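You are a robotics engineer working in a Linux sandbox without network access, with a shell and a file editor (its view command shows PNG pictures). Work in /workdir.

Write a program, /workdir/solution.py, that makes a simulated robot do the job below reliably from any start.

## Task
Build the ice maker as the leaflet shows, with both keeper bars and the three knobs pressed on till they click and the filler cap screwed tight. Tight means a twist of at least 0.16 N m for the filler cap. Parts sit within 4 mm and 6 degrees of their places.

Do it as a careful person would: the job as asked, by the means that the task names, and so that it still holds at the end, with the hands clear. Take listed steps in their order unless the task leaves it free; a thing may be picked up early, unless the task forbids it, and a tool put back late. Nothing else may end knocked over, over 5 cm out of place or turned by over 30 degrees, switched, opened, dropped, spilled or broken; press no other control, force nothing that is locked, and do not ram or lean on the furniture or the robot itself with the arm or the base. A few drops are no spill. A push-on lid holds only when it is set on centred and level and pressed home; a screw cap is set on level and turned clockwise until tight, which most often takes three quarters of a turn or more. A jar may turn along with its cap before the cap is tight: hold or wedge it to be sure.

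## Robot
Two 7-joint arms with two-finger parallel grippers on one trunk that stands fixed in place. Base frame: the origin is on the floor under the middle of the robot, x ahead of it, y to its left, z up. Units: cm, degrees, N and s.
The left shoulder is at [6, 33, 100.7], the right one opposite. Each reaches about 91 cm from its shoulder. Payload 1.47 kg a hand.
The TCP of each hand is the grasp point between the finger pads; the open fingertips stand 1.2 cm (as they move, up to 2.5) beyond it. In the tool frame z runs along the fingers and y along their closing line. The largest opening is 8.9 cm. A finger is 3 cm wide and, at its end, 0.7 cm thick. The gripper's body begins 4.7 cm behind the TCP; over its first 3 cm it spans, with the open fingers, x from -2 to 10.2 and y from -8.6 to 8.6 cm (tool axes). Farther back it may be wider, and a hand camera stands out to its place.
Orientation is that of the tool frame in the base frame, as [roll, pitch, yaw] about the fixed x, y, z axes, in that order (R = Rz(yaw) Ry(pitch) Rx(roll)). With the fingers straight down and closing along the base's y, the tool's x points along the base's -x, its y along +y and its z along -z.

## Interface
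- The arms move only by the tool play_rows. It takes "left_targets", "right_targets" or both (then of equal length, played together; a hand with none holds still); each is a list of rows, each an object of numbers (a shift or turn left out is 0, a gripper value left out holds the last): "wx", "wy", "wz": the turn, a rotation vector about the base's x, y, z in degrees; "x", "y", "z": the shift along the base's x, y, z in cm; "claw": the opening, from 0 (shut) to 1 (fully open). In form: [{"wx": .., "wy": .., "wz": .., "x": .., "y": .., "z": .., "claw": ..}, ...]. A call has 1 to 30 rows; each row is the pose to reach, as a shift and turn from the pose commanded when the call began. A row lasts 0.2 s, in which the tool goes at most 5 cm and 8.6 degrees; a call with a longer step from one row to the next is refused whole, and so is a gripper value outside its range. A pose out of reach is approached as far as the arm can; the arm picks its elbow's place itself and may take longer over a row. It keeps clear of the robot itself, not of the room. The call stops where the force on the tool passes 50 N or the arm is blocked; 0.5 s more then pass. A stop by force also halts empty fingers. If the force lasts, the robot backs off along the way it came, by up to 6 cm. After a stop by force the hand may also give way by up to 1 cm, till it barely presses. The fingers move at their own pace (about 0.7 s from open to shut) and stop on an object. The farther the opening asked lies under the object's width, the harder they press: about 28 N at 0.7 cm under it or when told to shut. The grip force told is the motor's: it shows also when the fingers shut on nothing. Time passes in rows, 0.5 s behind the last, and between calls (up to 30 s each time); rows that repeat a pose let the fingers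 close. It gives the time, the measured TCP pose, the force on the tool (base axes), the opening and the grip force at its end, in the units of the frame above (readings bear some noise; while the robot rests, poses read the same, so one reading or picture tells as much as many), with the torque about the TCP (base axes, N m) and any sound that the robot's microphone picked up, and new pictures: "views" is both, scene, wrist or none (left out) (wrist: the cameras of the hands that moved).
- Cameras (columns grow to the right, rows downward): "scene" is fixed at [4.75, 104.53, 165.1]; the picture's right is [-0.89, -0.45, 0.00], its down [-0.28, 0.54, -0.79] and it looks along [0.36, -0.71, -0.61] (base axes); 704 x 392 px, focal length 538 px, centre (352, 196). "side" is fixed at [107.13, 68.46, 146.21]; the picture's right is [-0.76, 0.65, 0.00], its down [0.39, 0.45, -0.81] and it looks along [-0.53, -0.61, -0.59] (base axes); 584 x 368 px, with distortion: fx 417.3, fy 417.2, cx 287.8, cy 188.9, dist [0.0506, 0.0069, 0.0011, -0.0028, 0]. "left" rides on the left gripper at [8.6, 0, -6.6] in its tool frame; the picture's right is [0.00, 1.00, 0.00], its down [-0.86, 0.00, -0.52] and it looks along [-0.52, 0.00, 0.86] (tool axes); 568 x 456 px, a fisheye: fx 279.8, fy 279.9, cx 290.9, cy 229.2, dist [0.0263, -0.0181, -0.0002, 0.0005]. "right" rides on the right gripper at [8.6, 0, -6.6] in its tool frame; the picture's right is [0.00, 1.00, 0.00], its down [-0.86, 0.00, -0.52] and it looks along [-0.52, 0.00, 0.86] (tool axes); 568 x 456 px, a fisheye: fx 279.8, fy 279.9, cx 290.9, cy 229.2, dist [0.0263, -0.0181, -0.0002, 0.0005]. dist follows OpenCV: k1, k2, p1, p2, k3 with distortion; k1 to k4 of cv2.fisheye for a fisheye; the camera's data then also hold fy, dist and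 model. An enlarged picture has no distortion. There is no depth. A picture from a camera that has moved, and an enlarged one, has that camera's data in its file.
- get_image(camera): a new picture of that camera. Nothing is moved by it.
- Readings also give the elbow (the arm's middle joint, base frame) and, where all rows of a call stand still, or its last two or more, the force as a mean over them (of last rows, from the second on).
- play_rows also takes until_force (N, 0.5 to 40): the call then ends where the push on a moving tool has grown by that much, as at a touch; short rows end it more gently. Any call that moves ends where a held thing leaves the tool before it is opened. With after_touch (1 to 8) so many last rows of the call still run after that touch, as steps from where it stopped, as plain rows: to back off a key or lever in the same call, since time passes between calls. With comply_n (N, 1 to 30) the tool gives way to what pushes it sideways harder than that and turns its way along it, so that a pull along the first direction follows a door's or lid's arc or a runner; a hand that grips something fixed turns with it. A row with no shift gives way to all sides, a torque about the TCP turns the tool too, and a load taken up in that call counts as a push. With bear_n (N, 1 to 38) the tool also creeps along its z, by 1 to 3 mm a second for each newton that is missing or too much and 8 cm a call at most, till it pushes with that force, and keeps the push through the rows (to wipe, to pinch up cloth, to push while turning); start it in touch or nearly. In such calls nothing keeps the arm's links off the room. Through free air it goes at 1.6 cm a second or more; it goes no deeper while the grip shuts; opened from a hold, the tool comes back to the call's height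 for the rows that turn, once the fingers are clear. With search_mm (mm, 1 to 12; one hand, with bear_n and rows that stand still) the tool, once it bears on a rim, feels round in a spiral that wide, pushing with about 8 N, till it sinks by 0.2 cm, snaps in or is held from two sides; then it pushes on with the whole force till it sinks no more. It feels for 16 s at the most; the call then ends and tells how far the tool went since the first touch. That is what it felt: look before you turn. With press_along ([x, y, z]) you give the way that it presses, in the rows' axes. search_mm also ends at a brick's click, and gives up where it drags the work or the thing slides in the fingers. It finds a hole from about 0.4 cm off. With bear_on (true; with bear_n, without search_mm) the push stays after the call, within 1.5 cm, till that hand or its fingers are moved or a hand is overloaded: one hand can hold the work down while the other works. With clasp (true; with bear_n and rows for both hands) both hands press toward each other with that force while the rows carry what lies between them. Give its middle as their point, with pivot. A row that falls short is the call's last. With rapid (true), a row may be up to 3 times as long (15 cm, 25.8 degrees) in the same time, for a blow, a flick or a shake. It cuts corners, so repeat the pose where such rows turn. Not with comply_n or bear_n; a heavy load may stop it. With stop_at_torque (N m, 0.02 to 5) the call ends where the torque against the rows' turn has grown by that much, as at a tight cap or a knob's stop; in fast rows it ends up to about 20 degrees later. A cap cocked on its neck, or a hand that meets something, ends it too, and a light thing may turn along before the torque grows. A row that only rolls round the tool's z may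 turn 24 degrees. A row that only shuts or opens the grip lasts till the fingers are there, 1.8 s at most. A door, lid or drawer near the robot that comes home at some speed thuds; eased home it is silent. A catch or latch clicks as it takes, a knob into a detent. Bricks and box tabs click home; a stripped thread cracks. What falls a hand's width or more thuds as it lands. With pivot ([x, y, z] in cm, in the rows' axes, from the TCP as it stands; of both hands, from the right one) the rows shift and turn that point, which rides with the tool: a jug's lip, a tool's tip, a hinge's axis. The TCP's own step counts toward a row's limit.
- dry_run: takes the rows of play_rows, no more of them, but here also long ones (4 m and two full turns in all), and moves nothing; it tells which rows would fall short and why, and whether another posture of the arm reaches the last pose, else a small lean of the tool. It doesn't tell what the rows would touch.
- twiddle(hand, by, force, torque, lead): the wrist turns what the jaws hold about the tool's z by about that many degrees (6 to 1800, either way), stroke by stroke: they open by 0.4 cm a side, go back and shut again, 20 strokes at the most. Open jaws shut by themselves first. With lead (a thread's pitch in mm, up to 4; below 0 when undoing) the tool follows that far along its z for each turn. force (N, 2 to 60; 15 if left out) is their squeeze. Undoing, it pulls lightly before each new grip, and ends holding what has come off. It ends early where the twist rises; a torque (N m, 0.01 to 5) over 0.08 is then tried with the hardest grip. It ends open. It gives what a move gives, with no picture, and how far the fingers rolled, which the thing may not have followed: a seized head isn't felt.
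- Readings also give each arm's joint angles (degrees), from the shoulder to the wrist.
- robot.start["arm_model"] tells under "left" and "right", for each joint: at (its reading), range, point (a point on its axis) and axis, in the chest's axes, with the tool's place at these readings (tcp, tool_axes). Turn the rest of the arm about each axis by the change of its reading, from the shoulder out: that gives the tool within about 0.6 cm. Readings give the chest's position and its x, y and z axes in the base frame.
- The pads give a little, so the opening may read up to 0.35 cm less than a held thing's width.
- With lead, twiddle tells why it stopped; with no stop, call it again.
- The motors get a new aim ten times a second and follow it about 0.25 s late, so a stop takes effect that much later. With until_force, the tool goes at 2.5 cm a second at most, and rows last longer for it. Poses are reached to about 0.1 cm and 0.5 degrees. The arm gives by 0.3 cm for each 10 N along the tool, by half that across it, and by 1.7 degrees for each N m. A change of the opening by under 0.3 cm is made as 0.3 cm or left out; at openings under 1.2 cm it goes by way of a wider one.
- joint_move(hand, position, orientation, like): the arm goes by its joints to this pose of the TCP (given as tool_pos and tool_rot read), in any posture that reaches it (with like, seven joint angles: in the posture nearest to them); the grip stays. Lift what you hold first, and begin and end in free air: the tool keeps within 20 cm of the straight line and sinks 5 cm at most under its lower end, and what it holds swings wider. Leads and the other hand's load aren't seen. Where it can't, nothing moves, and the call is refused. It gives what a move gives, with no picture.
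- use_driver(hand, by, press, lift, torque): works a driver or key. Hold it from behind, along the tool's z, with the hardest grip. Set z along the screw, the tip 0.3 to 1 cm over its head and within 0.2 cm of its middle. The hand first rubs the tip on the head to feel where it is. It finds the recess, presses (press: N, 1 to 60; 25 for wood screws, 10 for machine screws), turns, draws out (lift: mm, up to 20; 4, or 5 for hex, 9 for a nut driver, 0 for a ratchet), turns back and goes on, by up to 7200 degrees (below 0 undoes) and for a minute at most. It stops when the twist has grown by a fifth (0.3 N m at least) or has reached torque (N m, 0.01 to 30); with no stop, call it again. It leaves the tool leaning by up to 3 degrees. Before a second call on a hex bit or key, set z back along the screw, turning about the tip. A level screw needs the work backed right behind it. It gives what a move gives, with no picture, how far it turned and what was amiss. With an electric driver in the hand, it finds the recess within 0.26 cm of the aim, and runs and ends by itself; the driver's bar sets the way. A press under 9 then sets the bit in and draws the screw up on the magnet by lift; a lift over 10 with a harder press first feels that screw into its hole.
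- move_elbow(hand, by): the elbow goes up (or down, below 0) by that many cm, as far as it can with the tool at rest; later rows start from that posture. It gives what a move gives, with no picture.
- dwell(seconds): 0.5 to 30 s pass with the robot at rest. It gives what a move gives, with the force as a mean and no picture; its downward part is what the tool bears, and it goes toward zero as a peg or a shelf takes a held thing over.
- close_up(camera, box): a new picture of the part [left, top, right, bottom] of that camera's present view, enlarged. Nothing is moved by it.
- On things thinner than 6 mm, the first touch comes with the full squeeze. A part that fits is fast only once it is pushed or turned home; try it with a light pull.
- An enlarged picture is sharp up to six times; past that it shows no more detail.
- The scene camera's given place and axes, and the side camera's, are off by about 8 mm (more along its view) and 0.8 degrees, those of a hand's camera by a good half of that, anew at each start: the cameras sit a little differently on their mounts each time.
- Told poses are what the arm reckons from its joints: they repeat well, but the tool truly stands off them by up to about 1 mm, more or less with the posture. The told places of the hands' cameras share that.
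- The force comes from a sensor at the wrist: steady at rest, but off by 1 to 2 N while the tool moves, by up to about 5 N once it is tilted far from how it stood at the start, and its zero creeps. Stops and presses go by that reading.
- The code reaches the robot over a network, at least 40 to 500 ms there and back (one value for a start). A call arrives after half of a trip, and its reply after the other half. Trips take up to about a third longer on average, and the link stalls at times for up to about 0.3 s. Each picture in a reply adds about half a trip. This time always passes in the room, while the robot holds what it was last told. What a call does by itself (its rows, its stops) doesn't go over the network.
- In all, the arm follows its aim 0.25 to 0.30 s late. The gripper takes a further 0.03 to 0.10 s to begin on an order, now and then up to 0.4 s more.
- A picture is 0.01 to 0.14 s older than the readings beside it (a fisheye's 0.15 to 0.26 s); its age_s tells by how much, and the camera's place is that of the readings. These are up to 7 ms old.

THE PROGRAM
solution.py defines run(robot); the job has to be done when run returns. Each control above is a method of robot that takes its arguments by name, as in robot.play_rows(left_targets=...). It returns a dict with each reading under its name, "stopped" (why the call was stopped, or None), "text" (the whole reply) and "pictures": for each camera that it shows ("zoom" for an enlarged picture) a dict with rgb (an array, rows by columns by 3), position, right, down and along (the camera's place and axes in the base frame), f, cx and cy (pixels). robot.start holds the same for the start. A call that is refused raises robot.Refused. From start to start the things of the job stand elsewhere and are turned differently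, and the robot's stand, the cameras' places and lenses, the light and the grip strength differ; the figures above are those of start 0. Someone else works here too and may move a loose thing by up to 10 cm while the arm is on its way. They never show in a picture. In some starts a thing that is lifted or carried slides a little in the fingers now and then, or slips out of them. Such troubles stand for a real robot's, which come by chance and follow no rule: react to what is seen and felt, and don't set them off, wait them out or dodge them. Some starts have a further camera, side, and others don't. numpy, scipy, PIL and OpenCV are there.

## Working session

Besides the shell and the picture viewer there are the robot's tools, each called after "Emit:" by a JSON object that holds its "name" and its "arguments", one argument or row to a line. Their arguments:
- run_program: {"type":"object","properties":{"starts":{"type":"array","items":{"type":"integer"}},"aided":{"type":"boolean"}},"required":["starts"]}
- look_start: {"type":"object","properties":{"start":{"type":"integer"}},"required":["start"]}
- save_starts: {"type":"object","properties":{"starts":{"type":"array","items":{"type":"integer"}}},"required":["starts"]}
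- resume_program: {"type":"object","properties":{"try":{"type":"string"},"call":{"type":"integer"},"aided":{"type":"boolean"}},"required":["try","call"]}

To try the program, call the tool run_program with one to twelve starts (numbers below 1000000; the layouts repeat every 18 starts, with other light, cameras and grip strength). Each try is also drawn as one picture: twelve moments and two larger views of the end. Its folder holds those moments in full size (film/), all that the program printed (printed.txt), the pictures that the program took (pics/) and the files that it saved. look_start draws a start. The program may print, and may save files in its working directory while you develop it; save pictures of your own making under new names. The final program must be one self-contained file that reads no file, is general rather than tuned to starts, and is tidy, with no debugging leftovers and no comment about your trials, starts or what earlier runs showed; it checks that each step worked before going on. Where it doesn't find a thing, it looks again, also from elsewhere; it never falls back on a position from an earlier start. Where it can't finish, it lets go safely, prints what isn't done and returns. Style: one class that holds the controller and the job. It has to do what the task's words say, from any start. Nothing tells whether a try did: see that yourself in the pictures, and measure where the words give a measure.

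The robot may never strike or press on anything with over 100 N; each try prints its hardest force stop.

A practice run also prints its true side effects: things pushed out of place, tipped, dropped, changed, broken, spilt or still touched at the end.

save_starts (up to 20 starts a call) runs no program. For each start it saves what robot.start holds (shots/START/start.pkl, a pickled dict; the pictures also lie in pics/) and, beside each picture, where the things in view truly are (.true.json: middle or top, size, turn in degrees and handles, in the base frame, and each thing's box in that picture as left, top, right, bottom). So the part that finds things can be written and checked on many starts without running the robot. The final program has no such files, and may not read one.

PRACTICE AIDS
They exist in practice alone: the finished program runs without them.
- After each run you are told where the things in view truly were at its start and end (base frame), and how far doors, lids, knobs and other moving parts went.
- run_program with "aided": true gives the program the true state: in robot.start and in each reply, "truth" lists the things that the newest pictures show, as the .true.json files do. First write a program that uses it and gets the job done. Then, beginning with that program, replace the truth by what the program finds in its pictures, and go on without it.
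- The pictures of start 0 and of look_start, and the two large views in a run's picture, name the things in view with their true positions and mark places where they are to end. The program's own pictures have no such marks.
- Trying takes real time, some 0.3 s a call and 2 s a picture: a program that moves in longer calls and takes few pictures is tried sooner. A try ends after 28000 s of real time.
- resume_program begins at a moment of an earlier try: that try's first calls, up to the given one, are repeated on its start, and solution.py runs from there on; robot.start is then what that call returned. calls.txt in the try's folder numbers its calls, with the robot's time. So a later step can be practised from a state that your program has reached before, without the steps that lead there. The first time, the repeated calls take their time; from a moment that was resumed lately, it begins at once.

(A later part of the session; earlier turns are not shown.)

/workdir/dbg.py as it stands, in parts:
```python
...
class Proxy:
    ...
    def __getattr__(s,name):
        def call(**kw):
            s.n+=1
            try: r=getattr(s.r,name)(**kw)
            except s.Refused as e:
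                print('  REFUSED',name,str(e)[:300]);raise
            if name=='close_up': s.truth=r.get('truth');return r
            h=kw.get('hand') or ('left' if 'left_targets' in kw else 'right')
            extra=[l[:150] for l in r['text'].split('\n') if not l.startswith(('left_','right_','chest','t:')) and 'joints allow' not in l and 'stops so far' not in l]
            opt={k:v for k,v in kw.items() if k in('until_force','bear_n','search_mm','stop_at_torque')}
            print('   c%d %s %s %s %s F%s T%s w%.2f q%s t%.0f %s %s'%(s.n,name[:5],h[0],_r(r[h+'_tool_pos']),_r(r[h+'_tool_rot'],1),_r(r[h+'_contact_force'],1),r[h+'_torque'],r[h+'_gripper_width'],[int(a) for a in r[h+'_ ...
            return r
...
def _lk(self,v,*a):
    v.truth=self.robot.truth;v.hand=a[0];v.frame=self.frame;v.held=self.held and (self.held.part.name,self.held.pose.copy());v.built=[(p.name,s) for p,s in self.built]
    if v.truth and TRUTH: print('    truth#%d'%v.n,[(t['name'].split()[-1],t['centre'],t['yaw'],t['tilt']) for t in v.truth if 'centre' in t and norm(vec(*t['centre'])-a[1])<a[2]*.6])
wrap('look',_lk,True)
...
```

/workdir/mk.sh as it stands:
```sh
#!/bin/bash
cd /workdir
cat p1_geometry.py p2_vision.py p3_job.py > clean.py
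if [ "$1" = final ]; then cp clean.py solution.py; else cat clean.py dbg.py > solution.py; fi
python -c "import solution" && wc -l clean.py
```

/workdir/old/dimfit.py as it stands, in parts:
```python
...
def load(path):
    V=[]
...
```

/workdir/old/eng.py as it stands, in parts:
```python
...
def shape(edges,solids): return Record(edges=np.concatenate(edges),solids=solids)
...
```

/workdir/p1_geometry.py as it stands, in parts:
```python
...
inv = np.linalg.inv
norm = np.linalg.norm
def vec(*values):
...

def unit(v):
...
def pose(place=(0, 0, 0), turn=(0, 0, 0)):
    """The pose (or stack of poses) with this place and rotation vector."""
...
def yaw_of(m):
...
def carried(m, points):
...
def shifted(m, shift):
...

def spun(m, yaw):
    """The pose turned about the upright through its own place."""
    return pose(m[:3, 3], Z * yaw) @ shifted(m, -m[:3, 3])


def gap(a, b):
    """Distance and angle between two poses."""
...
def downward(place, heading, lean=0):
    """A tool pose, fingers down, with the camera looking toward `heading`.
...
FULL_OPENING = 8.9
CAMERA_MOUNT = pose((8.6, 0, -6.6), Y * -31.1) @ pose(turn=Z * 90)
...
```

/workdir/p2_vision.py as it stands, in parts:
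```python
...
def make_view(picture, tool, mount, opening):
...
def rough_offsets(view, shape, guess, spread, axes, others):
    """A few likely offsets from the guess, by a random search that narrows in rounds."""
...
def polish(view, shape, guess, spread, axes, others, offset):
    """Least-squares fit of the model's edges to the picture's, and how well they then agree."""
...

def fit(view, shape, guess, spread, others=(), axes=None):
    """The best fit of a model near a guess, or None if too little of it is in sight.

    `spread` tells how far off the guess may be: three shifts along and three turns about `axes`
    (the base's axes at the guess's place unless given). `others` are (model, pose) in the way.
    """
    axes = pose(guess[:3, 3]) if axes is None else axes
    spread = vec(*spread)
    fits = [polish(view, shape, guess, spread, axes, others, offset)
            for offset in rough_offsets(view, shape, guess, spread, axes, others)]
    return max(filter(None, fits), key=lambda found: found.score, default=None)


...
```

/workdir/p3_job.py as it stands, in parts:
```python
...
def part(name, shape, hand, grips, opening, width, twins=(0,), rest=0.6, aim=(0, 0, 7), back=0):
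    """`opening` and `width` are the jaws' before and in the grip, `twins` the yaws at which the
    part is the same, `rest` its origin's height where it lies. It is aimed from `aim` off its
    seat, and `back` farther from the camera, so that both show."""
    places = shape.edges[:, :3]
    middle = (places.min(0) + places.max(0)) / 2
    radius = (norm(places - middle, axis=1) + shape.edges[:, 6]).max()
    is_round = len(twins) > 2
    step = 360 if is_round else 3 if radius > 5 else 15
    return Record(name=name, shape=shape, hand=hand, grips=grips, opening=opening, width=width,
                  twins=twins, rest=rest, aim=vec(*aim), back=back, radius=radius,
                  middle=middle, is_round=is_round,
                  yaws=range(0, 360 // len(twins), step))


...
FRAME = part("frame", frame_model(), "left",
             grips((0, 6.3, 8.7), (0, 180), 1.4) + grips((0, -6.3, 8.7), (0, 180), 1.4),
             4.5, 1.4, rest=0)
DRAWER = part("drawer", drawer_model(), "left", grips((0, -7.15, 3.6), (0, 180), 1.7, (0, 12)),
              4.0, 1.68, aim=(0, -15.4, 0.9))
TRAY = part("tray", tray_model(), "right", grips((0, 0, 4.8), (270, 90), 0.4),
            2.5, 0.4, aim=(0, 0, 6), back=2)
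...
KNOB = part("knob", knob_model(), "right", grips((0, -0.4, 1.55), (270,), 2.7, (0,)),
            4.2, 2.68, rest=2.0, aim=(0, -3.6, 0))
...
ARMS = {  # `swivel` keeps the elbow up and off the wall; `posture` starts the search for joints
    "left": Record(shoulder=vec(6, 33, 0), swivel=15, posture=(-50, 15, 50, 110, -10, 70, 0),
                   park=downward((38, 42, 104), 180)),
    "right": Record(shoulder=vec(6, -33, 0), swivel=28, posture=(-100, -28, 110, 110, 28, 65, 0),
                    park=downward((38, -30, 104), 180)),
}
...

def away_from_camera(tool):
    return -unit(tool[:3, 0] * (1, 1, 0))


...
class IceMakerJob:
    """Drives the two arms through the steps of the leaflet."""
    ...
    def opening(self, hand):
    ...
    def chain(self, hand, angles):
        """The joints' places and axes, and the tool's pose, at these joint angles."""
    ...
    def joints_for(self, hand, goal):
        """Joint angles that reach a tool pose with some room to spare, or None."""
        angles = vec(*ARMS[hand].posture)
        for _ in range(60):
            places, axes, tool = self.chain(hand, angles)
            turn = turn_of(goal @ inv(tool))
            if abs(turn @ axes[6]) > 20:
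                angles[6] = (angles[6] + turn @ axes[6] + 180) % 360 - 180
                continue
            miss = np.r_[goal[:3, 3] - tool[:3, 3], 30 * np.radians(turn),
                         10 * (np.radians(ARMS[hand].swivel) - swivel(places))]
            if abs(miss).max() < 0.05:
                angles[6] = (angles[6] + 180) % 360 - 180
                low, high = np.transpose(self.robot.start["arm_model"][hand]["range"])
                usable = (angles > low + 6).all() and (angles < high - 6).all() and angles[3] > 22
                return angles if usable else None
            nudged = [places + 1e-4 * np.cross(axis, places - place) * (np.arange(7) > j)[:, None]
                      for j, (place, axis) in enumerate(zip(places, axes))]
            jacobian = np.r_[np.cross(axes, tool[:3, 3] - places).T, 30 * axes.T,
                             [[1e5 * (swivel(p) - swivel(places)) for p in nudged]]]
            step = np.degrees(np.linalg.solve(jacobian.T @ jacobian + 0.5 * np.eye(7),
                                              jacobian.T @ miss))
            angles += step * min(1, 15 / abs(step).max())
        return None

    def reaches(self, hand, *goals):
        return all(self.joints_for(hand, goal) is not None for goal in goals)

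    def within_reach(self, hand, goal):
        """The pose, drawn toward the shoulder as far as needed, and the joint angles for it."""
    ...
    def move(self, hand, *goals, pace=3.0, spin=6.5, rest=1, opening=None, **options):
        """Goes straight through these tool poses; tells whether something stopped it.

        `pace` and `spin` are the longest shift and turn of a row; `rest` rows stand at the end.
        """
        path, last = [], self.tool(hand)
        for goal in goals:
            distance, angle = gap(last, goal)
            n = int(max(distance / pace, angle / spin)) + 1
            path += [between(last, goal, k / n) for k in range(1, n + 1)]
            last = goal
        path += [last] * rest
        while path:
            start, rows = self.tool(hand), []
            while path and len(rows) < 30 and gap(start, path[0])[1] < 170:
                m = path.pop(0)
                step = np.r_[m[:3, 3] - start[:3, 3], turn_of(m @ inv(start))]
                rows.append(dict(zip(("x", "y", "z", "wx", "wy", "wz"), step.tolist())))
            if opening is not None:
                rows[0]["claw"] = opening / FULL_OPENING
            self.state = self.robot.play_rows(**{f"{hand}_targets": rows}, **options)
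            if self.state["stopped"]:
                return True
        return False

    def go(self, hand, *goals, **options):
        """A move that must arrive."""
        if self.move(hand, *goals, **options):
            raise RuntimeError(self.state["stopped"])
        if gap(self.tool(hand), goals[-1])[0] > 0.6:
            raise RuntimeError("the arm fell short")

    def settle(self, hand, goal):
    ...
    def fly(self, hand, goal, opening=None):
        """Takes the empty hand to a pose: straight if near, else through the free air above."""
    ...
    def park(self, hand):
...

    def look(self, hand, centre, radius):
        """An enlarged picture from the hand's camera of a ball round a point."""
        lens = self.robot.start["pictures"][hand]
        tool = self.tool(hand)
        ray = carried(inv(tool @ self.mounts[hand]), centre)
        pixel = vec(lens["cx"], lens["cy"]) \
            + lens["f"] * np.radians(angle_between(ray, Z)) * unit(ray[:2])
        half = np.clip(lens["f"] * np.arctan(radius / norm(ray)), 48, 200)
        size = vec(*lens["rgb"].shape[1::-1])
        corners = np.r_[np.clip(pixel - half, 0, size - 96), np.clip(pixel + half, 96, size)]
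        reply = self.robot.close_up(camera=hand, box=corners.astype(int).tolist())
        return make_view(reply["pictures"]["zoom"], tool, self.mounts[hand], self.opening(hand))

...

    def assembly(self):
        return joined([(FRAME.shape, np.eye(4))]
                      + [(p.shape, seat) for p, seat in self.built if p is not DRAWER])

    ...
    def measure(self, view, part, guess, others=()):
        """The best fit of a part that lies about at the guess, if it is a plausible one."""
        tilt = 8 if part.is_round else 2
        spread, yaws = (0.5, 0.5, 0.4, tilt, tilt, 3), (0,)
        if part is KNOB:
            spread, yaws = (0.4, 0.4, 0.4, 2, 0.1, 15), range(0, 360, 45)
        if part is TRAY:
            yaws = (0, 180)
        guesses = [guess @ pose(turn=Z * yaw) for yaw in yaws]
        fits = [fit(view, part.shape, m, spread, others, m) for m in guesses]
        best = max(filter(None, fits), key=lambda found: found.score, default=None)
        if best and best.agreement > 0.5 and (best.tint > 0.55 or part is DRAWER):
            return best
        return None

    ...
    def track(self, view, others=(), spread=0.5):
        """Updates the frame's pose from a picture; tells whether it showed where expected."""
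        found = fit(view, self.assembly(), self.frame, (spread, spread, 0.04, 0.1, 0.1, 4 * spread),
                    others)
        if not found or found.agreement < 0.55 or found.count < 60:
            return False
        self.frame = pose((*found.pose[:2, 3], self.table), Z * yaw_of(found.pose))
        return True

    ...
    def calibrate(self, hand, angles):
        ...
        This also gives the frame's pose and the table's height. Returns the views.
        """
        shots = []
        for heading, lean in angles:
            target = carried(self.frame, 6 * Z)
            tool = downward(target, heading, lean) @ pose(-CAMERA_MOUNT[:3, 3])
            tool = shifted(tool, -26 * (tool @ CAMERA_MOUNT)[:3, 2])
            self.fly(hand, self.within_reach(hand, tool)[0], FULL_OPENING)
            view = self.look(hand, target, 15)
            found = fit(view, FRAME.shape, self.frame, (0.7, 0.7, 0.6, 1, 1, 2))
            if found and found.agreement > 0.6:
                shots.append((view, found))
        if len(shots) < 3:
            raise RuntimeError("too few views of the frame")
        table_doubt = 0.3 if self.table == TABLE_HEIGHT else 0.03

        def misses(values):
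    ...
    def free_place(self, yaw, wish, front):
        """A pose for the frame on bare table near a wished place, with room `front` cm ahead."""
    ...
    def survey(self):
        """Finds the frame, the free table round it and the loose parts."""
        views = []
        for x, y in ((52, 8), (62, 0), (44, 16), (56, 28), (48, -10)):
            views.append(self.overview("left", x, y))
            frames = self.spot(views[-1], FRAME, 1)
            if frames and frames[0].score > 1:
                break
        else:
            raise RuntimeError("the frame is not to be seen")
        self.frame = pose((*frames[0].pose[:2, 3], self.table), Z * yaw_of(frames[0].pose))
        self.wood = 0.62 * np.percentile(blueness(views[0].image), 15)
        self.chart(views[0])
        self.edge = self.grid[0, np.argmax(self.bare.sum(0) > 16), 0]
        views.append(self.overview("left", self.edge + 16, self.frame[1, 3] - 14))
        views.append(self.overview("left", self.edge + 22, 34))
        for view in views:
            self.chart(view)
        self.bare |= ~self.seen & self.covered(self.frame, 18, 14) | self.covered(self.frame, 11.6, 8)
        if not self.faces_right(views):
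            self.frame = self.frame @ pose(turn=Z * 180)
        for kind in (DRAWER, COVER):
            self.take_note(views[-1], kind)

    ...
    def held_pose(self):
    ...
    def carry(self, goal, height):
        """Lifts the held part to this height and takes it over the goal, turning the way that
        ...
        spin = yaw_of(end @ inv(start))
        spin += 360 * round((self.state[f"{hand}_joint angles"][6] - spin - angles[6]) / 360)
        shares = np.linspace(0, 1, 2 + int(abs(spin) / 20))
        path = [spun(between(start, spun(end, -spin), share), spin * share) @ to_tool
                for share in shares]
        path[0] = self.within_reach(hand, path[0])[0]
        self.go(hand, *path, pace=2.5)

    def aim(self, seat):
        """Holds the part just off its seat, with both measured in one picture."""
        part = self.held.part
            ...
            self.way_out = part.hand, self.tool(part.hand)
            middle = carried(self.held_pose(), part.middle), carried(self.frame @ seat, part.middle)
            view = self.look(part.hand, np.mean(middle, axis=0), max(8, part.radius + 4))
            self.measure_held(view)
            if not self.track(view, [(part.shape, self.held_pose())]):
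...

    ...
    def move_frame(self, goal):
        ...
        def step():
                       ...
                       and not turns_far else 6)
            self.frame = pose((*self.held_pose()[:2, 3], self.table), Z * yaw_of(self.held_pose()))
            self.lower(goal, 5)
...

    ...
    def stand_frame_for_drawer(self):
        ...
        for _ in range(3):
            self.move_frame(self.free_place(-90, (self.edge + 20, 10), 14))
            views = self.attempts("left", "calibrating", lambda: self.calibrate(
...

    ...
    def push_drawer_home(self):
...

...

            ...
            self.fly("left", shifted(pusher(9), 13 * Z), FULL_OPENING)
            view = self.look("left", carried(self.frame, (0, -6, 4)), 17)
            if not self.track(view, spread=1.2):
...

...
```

```bash
cd /workdir; python - <<'E'
import re
s=open('p3_job.py').read()
def rep(a,b,cnt=1):
    global s
    assert s.count(a)>=1,a
    if cnt==1: assert s.count(a)==1,(a,s.count(a))
    s=s.replace(a,b)
rep('''                angles[6] = (angles[6] + 180) % 360 - 180
                low, high = np.transpose(self.robot.start["arm_model"][hand]["range"])
                usable = (angles > low + 6).all() and (angles < high - 6).all() and angles[3] > 22
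                return angles if usable else None
''','''                return self.best_branch(hand, angles)
''')
rep('''                angles[6] = (angles[6] + turn @ axes[6] + 180) % 360 - 180
''','''                angles[6] += turn @ axes[6]
''')
rep('''    def reaches(self''','''    def best_branch(self, hand, angles):
        """Of the two ways that the shoulder gives one posture, the one farther from its stops."""
        low, high = np.transpose(self.robot.start["arm_model"][hand]["range"])
        twin = angles * (1, -1, 1, 1, 1, 1, 1) + (180, 0, 180, 0, 0, 0, 0)
        angles = min(((a + 180) % 360 - 180 for a in (angles, twin)), key=lambda a: norm(a[:3]))
        usable = (angles > low + 6).all() and (angles < high - 6).all() and angles[3] > 22
        return angles if usable else None

    def reaches(self''')
rep('''            if self.state["stopped"]:
                return True
        return False
''','''            if self.state["stopped"]:
                return True
            distance, angle = gap(self.tool(hand), m)
            if (distance > 1 or angle > 5) and "bear_n" not in options:
                raise RuntimeError("the arm fell short")
        return False
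''')
rep('''        if gap(self.tool(hand), goals[-1])[0] > 0.6:
            raise RuntimeError("the arm fell short")
''','')
a=s.index('    def look(self');b=s.index('    def assembly(self')
s=s[:a]+'''    def look(self, hand, points, margin):
        """An enlarged picture from the hand's camera that takes in these points and a margin."""
        lens = self.robot.start["pictures"][hand]
        tool = self.tool(hand)
        rays = carried(inv(tool @ self.mounts[hand]), points)
        depths = np.maximum(rays[:, 2:], 3)
        low = np.maximum(((rays[:, :2] - margin) / depths).min(0), (-1.3, -1.3))
        high = np.minimum(((rays[:, :2] + margin) / depths).max(0), (1.3, 0.7))
        low, high = np.minimum(low, high - 0.35), np.maximum(high, low + 0.35)
        flat = np.dstack(np.meshgrid(*np.linspace(low, high, 5).T))
        off_axis = norm(flat, axis=2, keepdims=True) + 1e-9
        pixels = (lens["cx"], lens["cy"]) + lens["f"] * flat * np.arctan(off_axis) / off_axis
        corners = vec(pixels[:, 0, 0].max(), pixels[0, :, 1].max(),
                      pixels[:, -1, 0].min(), pixels[-1, :, 1].min())
        corners = corners.clip(0, lens["rgb"].shape[1::-1] * 2)
        reply = self.robot.close_up(camera=hand, box=corners.astype(int).tolist())
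        return make_view(reply["pictures"]["zoom"], tool, self.mounts[hand], self.opening(hand))

    def overview(self, hand, x, y, height=44):
        """A wide picture from above a place on the table."""
        self.park("left" if hand == "right" else "right")
        tool = downward((x, y, self.table + height), 180, 20) @ pose(-CAMERA_MOUNT[:3, 3])
        self.fly(hand, self.within_reach(hand, tool)[0], FULL_OPENING)
        return self.look(hand, [(x, y, self.table)], 0.62 * height)

    def hover(self, part, at, grasp):
        """A close picture of a part, from above the pose in which it is gripped."""
        self.fly(part.hand, shifted(grasp, 7 * Z + 3 * away_from_camera(grasp)), part.opening)
        return self.look(part.hand, extent(part, at), 2)

'''+s[b:]
rep('''def away_from_camera(tool):''','''def extent(part, m):
    return carried(m, part.shape.edges[:, :3])


def away_from_camera(tool):''')
rep("view = self.look(hand, target, 15)","view = self.look(hand, extent(FRAME, self.frame), 1.5)")
rep('''            middle = carried(self.held_pose(), part.middle), carried(self.frame @ seat, part.middle)
            view = self.look(part.hand, np.mean(middle, axis=0), max(8, part.radius + 4))
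''','''            both = np.r_[extent(part, self.held_pose()), extent(part, self.frame @ seat)]
            view = self.look(part.hand, both, 2 if part.radius > 10 else 4.5)
''')
rep('''view = self.look("left", carried(self.frame, (0, -6, 4)), 17)''','''view = self.look("left", np.r_[extent(FRAME, self.frame),
                                           extent(DRAWER, self.frame @ pose(-10 * Y))], 1)''')
rep('''        tilt = 8 if part.is_round else 2
        spread, yaws = (0.5, 0.5, 0.4, tilt, tilt, 3), (0,)
        if part is KNOB:
            spread, yaws = (0.4, 0.4, 0.4, 2, 0.1, 15), range(0, 360, 45)
        if part is TRAY:
            yaws = (0, 180)
        guesses = [guess @ pose(turn=Z * yaw) for yaw in yaws]
        fits = [fit(view, part.shape, m, spread, others, m) for m in guesses]
        best = max(filter(None, fits), key=lambda found: found.score, default=None)
        if best''','''        yaws = {KNOB.name: range(0, 360, 45), TRAY.name: (0, 180)}.get(part.name, (0,))
        turn = 15 if part is KNOB else 3
        best = best_of(fit(view, part.shape, spun(levelled(guess), yaw),
                           (0.5, 0.5, 0.4, 0.3, 0.3, turn), others) for yaw in yaws)
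        if best and part not in (FRAME, KNOB):
            tilt = 10 if part.is_round else 3
            start = spun(guess, yaw_of(best.pose) - yaw_of(guess))
            tilted = fit(view, part.shape, start, (0.5, 0.5, 0.4, tilt, tilt, turn), others)
            if tilted and tilted.score > best.score + 0.04:
                best = tilted
        if best''')
rep("if best and part not in (FRAME, KNOB):","if best and part is not FRAME and part is not KNOB:")
rep('''        self.frame = pose((*found.pose[:2, 3], self.table), Z * yaw_of(found.pose))
''','''        self.frame = levelled(found.pose, self.table)
''')
rep("pose((*frames[0].pose[:2, 3], self.table), Z * yaw_of(frames[0].pose))","levelled(frames[0].pose, self.table)")
rep("pose((*self.held_pose()[:2, 3], self.table), Z * yaw_of(self.held_pose()))","levelled(self.held_pose(), self.table)")
rep('''        spin += 360 * round((self.state[f"{hand}_joint angles"][6] - spin - angles[6]) / 360)
''','''        wrist_axis = self.chain(hand, angles)[1][6]
        roll = (angles[6] - self.state[f"{hand}_joint angles"][6]) * np.sign(wrist_axis[2])
        spin += 360 * round((roll - spin) / 360)
''')
rep('''        shares = np.linspace(0, 1, 2 + int(abs(spin) / 20))
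''','''        shares = np.linspace(0, 1, 5 + int(abs(spin) / 20))
''')
rep('''        path[0] = self.within_reach(hand, path[0])[0]
''','''        path[0] = self.within_reach(hand, path[0])[0]
        for m in path[1:-1]:
            outward = (m[:3, 3] - ARMS[hand].shoulder) * (1, 1, 0)
            m[:3, 3] += unit(outward) * max(0, 32 - norm(outward))
''')
rep("self.free_place(-90, (self.edge + 20, 10), 14)","self.free_place(-90, (max(55, self.edge + 20), 8), 14)")
rep("park=downward((38, 42, 104), 180)","park=downward((42, 42, 104), 180)")
rep("park=downward((38, -30, 104), 180)","park=downward((42, -30, 104), 180)")
rep("middle=middle, is_round","is_round")
open('p3_job.py','w').write(s)
s=open('p1_geometry.py').read()
rep('''def spun(m, yaw):''','''def levelled(m, height=None):
    return pose((*m[:2, 3], m[2, 3] if height is None else height), Z * yaw_of(m))


def spun(m, yaw):''')
open('p1_geometry.py','w').write(s)
s=open('p2_vision.py').read()
rep('''    fits = [polish(view, shape, guess, spread, axes, others, offset)
            for offset in rough_offsets(view, shape, guess, spread, axes, others)]
    return max(filter(None, fits), key=lambda found: found.score, default=None)
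''','''    return best_of(polish(view, shape, guess, spread, axes, others, offset)
                   for offset in rough_offsets(view, shape, guess, spread, axes, others))
''')
rep('''def fit(view''','''def best_of(fits):
    return max(filter(None, fits), key=lambda found: found.score, default=None)


def fit(view''')
open('p2_vision.py','w').write(s)
s=open('dbg.py').read()
rep("norm(vec(*t['centre'])-a[1])<a[2]*.6]","norm(vec(*t['centre'])-np.mean(a[1],axis=0))<7 and 'board' not in t['name']]")
rep("q%s t%.0f","q%s e%s t%.0f");rep("_joint angles']],r['t']","_joint angles']],[int(a) for a in r[h+'_elbow'][1:]],r['t']")
rep("opt or '',extra or ''))","opt or '',extra or '') if True else '')")
open('dbg.py','w').write(s)
E
./mk.sh; python - <<'E'
import pickle,time
from solution import *
class R: start=pickle.load(open('shots/0/start.pkl','rb'));Refused=Exception
j=IceMakerJob(R)
for h in ARMS:
  for g in (ARMS[h].park,downward((55,10,90),180),downward((36,ARMS[h].shoulder[1]+10,78),180),downward((60,ARMS[h].shoulder[1]*.4,80),180)):
    q=j.joints_for(h,g);print(h,q.round(),gap(j.chain(h,q)[2],g))
E
```

```text
1456 clean.py
left [ 19. -24. -27. 126. -11.  76.  -4.] (np.float64(0.012533584341205196), np.float64(0.00506366399792426))
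left [-11.  22.  41. 106. -17.  58.  37.] (np.float64(0.00019483165192314401), np.float64(0.00034964449557019054))
left [ 50. -16. -74. 159. -32.  29.   4.] (np.float64(0.010043581120726425), np.float64(0.0008427371203322856))
left [ -3.  35.  27. 102. -20.  48.  33.] (np.float64(0.00019213970898539115), np.float64(0.0002592718616042387))
right [-46. -32.  40. 127.  20.  80. -14.] (np.float64(0.010690055049467028), np.float64(0.027042257729823167))
right [ 65.  46. -39.  70.  28.  73.  27.] (np.float64(0.017038696036835214), np.float64(0.0023885769244865298))
right [-58. -28.  84. 157.  50.  38. -17.] (np.float64(0.0019522624765568562), np.float64(0.0012172418306026403))
right [ 58.  42. -45. 100.  36.  53.  -2.] (np.float64(0.056711047884065044), np.float64(0.035414573413309246))
```

Emit:
{"name": "run_program", "arguments": {
  "starts": [1],
  "aided": true
}}

```text
start 1: the program ran to its end; ended at 605 s after 294 calls; force stops 0; side effects: none; picture: runs/015_start1/film.png
truly, at the start (base frame, cm): ice maker frame middle [51.2, 10.7, 80.0], turned -25.0 degrees; ice drawer middle [41.3, 43.6, 77.0], turned 98.0 degrees; ice tray middle [58.1, -9.2, 76.5], turned -90.0 degrees; ice tray middle [58.1, -18.0, 76.5], turned -90.0 degrees; ice tray middle [58.2, -26.8, 76.5], turned -90.0 degrees; ice maker cover middle [59.6, 35.6, 76.8], turned -95.0 degrees; water strainer middle [36.5, -23.0, 76.3], turned -90.0 degrees; keeper bar middle [46.6, -18.0, 75.4], turned -90.0 degrees; keeper bar middle [42.4, -18.0, 75.4], turned -90.0 degrees; twist knob middle [36.2, -6.2, 76.2], turned -90.0 degrees; twist knob middle [36.2, -11.8, 76.2], turned -90.0 degrees; twist knob middle [36.2, -17.4, 76.2], turned -90.0 degrees; filler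 cap middle [35.0, -29.8, 76.3], turned -170.0 degrees; ice maker parts board middle [50.0, -18.0, 74.5], turned -90.0 degrees; ice maker leaflet middle [83.5, 14.9, 87.3], turned -95.0 degrees; ice maker top board middle [50.7, 36.4, 74.4], turned -95.0 degrees
truly, at the end (base frame, cm): ice maker frame middle [43.8, 13.0, 80.0], turned 2.0 degrees; ice drawer middle [43.9, 12.3, 76.7], turned 1.0 degrees; ice tray middle [50.4, 12.1, 82.3], turned 2.0 degrees; ice tray middle [43.8, 11.9, 82.3], turned 2.0 degrees; ice tray middle [37.2, 11.6, 82.3], turned 1.0 degrees; ice maker cover middle [59.6, 35.6, 76.8], turned -95.0 degrees; water strainer middle [36.5, -23.0, 76.3], turned -90.0 degrees; keeper bar middle [43.6, 19.3, 83.8], turned -178.0 degrees; keeper bar middle [42.6, -17.9, 75.4], turned -90.0 degrees; twist knob middle [36.2, -6.2, 76.2], turned -90.0 degrees; twist knob middle [36.2, -11.8, 76.2], turned -90.0 degrees; twist knob middle [36.2, -17.4, 76.2], turned -90.0 degrees; filler cap middle [35.0, -29.8, 76.3], turned -170.0 degrees; ice maker top board middle [50.7, 36.4, 74.4], turned -95.0 degrees; ice maker parts board middle [50.0, -18.0, 74.5], turned -90.0 degrees
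d by as much as was asked; the commanded pose now lies on the row's line, as far along as t"]
  LOWER rest 1.20 rel [-0.03, 6.4, 10.4]
keeper bar: the holes missed the pegs
> recover 
   c282 play_ r [43.68, 16.74, 89.49] [179.8, 0.1, 1.2] F[-0.1, 0.4, -0.1] T[-0.07, -0.02, -0.03] w1.40 q[-85, -55, 111, 78, 51, 79, 25] e[-7, 115] t580  
> put_back
   c283 play_ r [42.49, -17.83, 91.05] [-179.9, -0.3, 90.5] F[-0.3, 0.2, -0.4] T[-0.03, -0.04, 0.0] w1.40 q[-43, -22, 62, 136, 24, 56, -87] e[-23, 128] t585  
   c284 play_ r [42.63, -17.85, 83.08] [179.6, -0.6, 91.0] F[-0.5, 0.1, -0.1] T[-0.02, -0.06, -0.01] w1.40 q[-60, -7, 83, 143, 12, 37, -78] e[-27, 129] t586  
   c285 play_ r [42.61, -17.92, 77.79] [179.7, -0.4, 90.6] F[-0.5, -0.1, 1.4] T[-0.05, -0.04, 0.01] w1.40 q[-92, -17, 118, 143, 30, 31, -90] e[-22, 128] t590 {'until_force': 4} ["stopped in row 13 (right hand): the force on the tool changed by as much as was asked; the commanded pose now lies on the row's line, as far along as "]
   c286 play_ r [42.55, -17.84, 77.8] [179.7, -0.4, 90.6] F[-0.5, 0.2, 0.1] T[-0.03, -0.08, -0.01] w2.81 q[-92, -17, 118, 143, 30, 31, -90] e[-22, 128] t591  
   c287 play_ r [42.54, -17.85, 81.81] [179.7, -0.5, 90.6] F[-1.0, -0.2, 0.0] T[0.01, -0.13, -0.01] w2.81 q[-73, -7, 96, 143, 13, 35, -78] e[-27, 129] t592  
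> find_frame 
   c288 play_ r [42.53, -17.85, 98.07] [179.5, -0.4, 90.5] F[-0.1, 0.6, 0.0] T[-0.11, -0.02, -0.02] w2.81 q[-39, -27, 53, 129, 24, 68, -88] e[-22, 128] t594  
   c289 joint r [37.93, 12.88, 97.97] [179.9, -20.0, 0.2] F[-0.2, 0.1, 0.0] T[-0.02, -0.04, -0.01] w2.81 q[-53, -28, 103, 107, 13, 53, 48] e[-18, 125] t597  
   c290 play_ r [37.95, 12.7, 96.9] [179.9, -20.1, -0.2] F[-0.1, 0.0, 0.1] T[0.0, -0.03, 0.0] w8.88 q[-53, -28, 104, 108, 14, 52, 48] e[-17, 125] t599  
    truth#47 [('frame', [43.8, 13.0, 80.0], 2.0, 0), ('drawer', [43.9, 12.3, 76.7], 1.0, 0)]
Stopped: keeper bar failed 5 times
   c292 play_ r [37.94, 12.68, 97.99] [180.0, -20.1, -0.2] F[0.1, 0.0, 0.1] T[0.0, 0.01, -0.01] w8.88 q[-52, -28, 103, 107, 13, 53, 48] e[-18, 126] t601  
   c293 joint r [41.94, -30.0, 103.99] [-179.9, 0.1, 0.1] F[-0.4, 0.2, -0.2] T[-0.04, -0.05, 0.0] w8.88 q[-46, -32, 40, 126, 20, 79, -15] e[-21, 127] t604  
   c294 play_ r [42.11, -30.02, 104.05] [-180.0, 0.1, 0.1] F[-0.5, 0.1, 0.1] T[-0.03, -0.06, 0.0] w8.88 q[-47, -31, 40, 126, 20, 79, -14] e[-21, 127] t605  
Not done: keeper bar, knob, cover, strainer, filler cap
real 1061 s, cpu 35 s, pictures 47, calls 294
```

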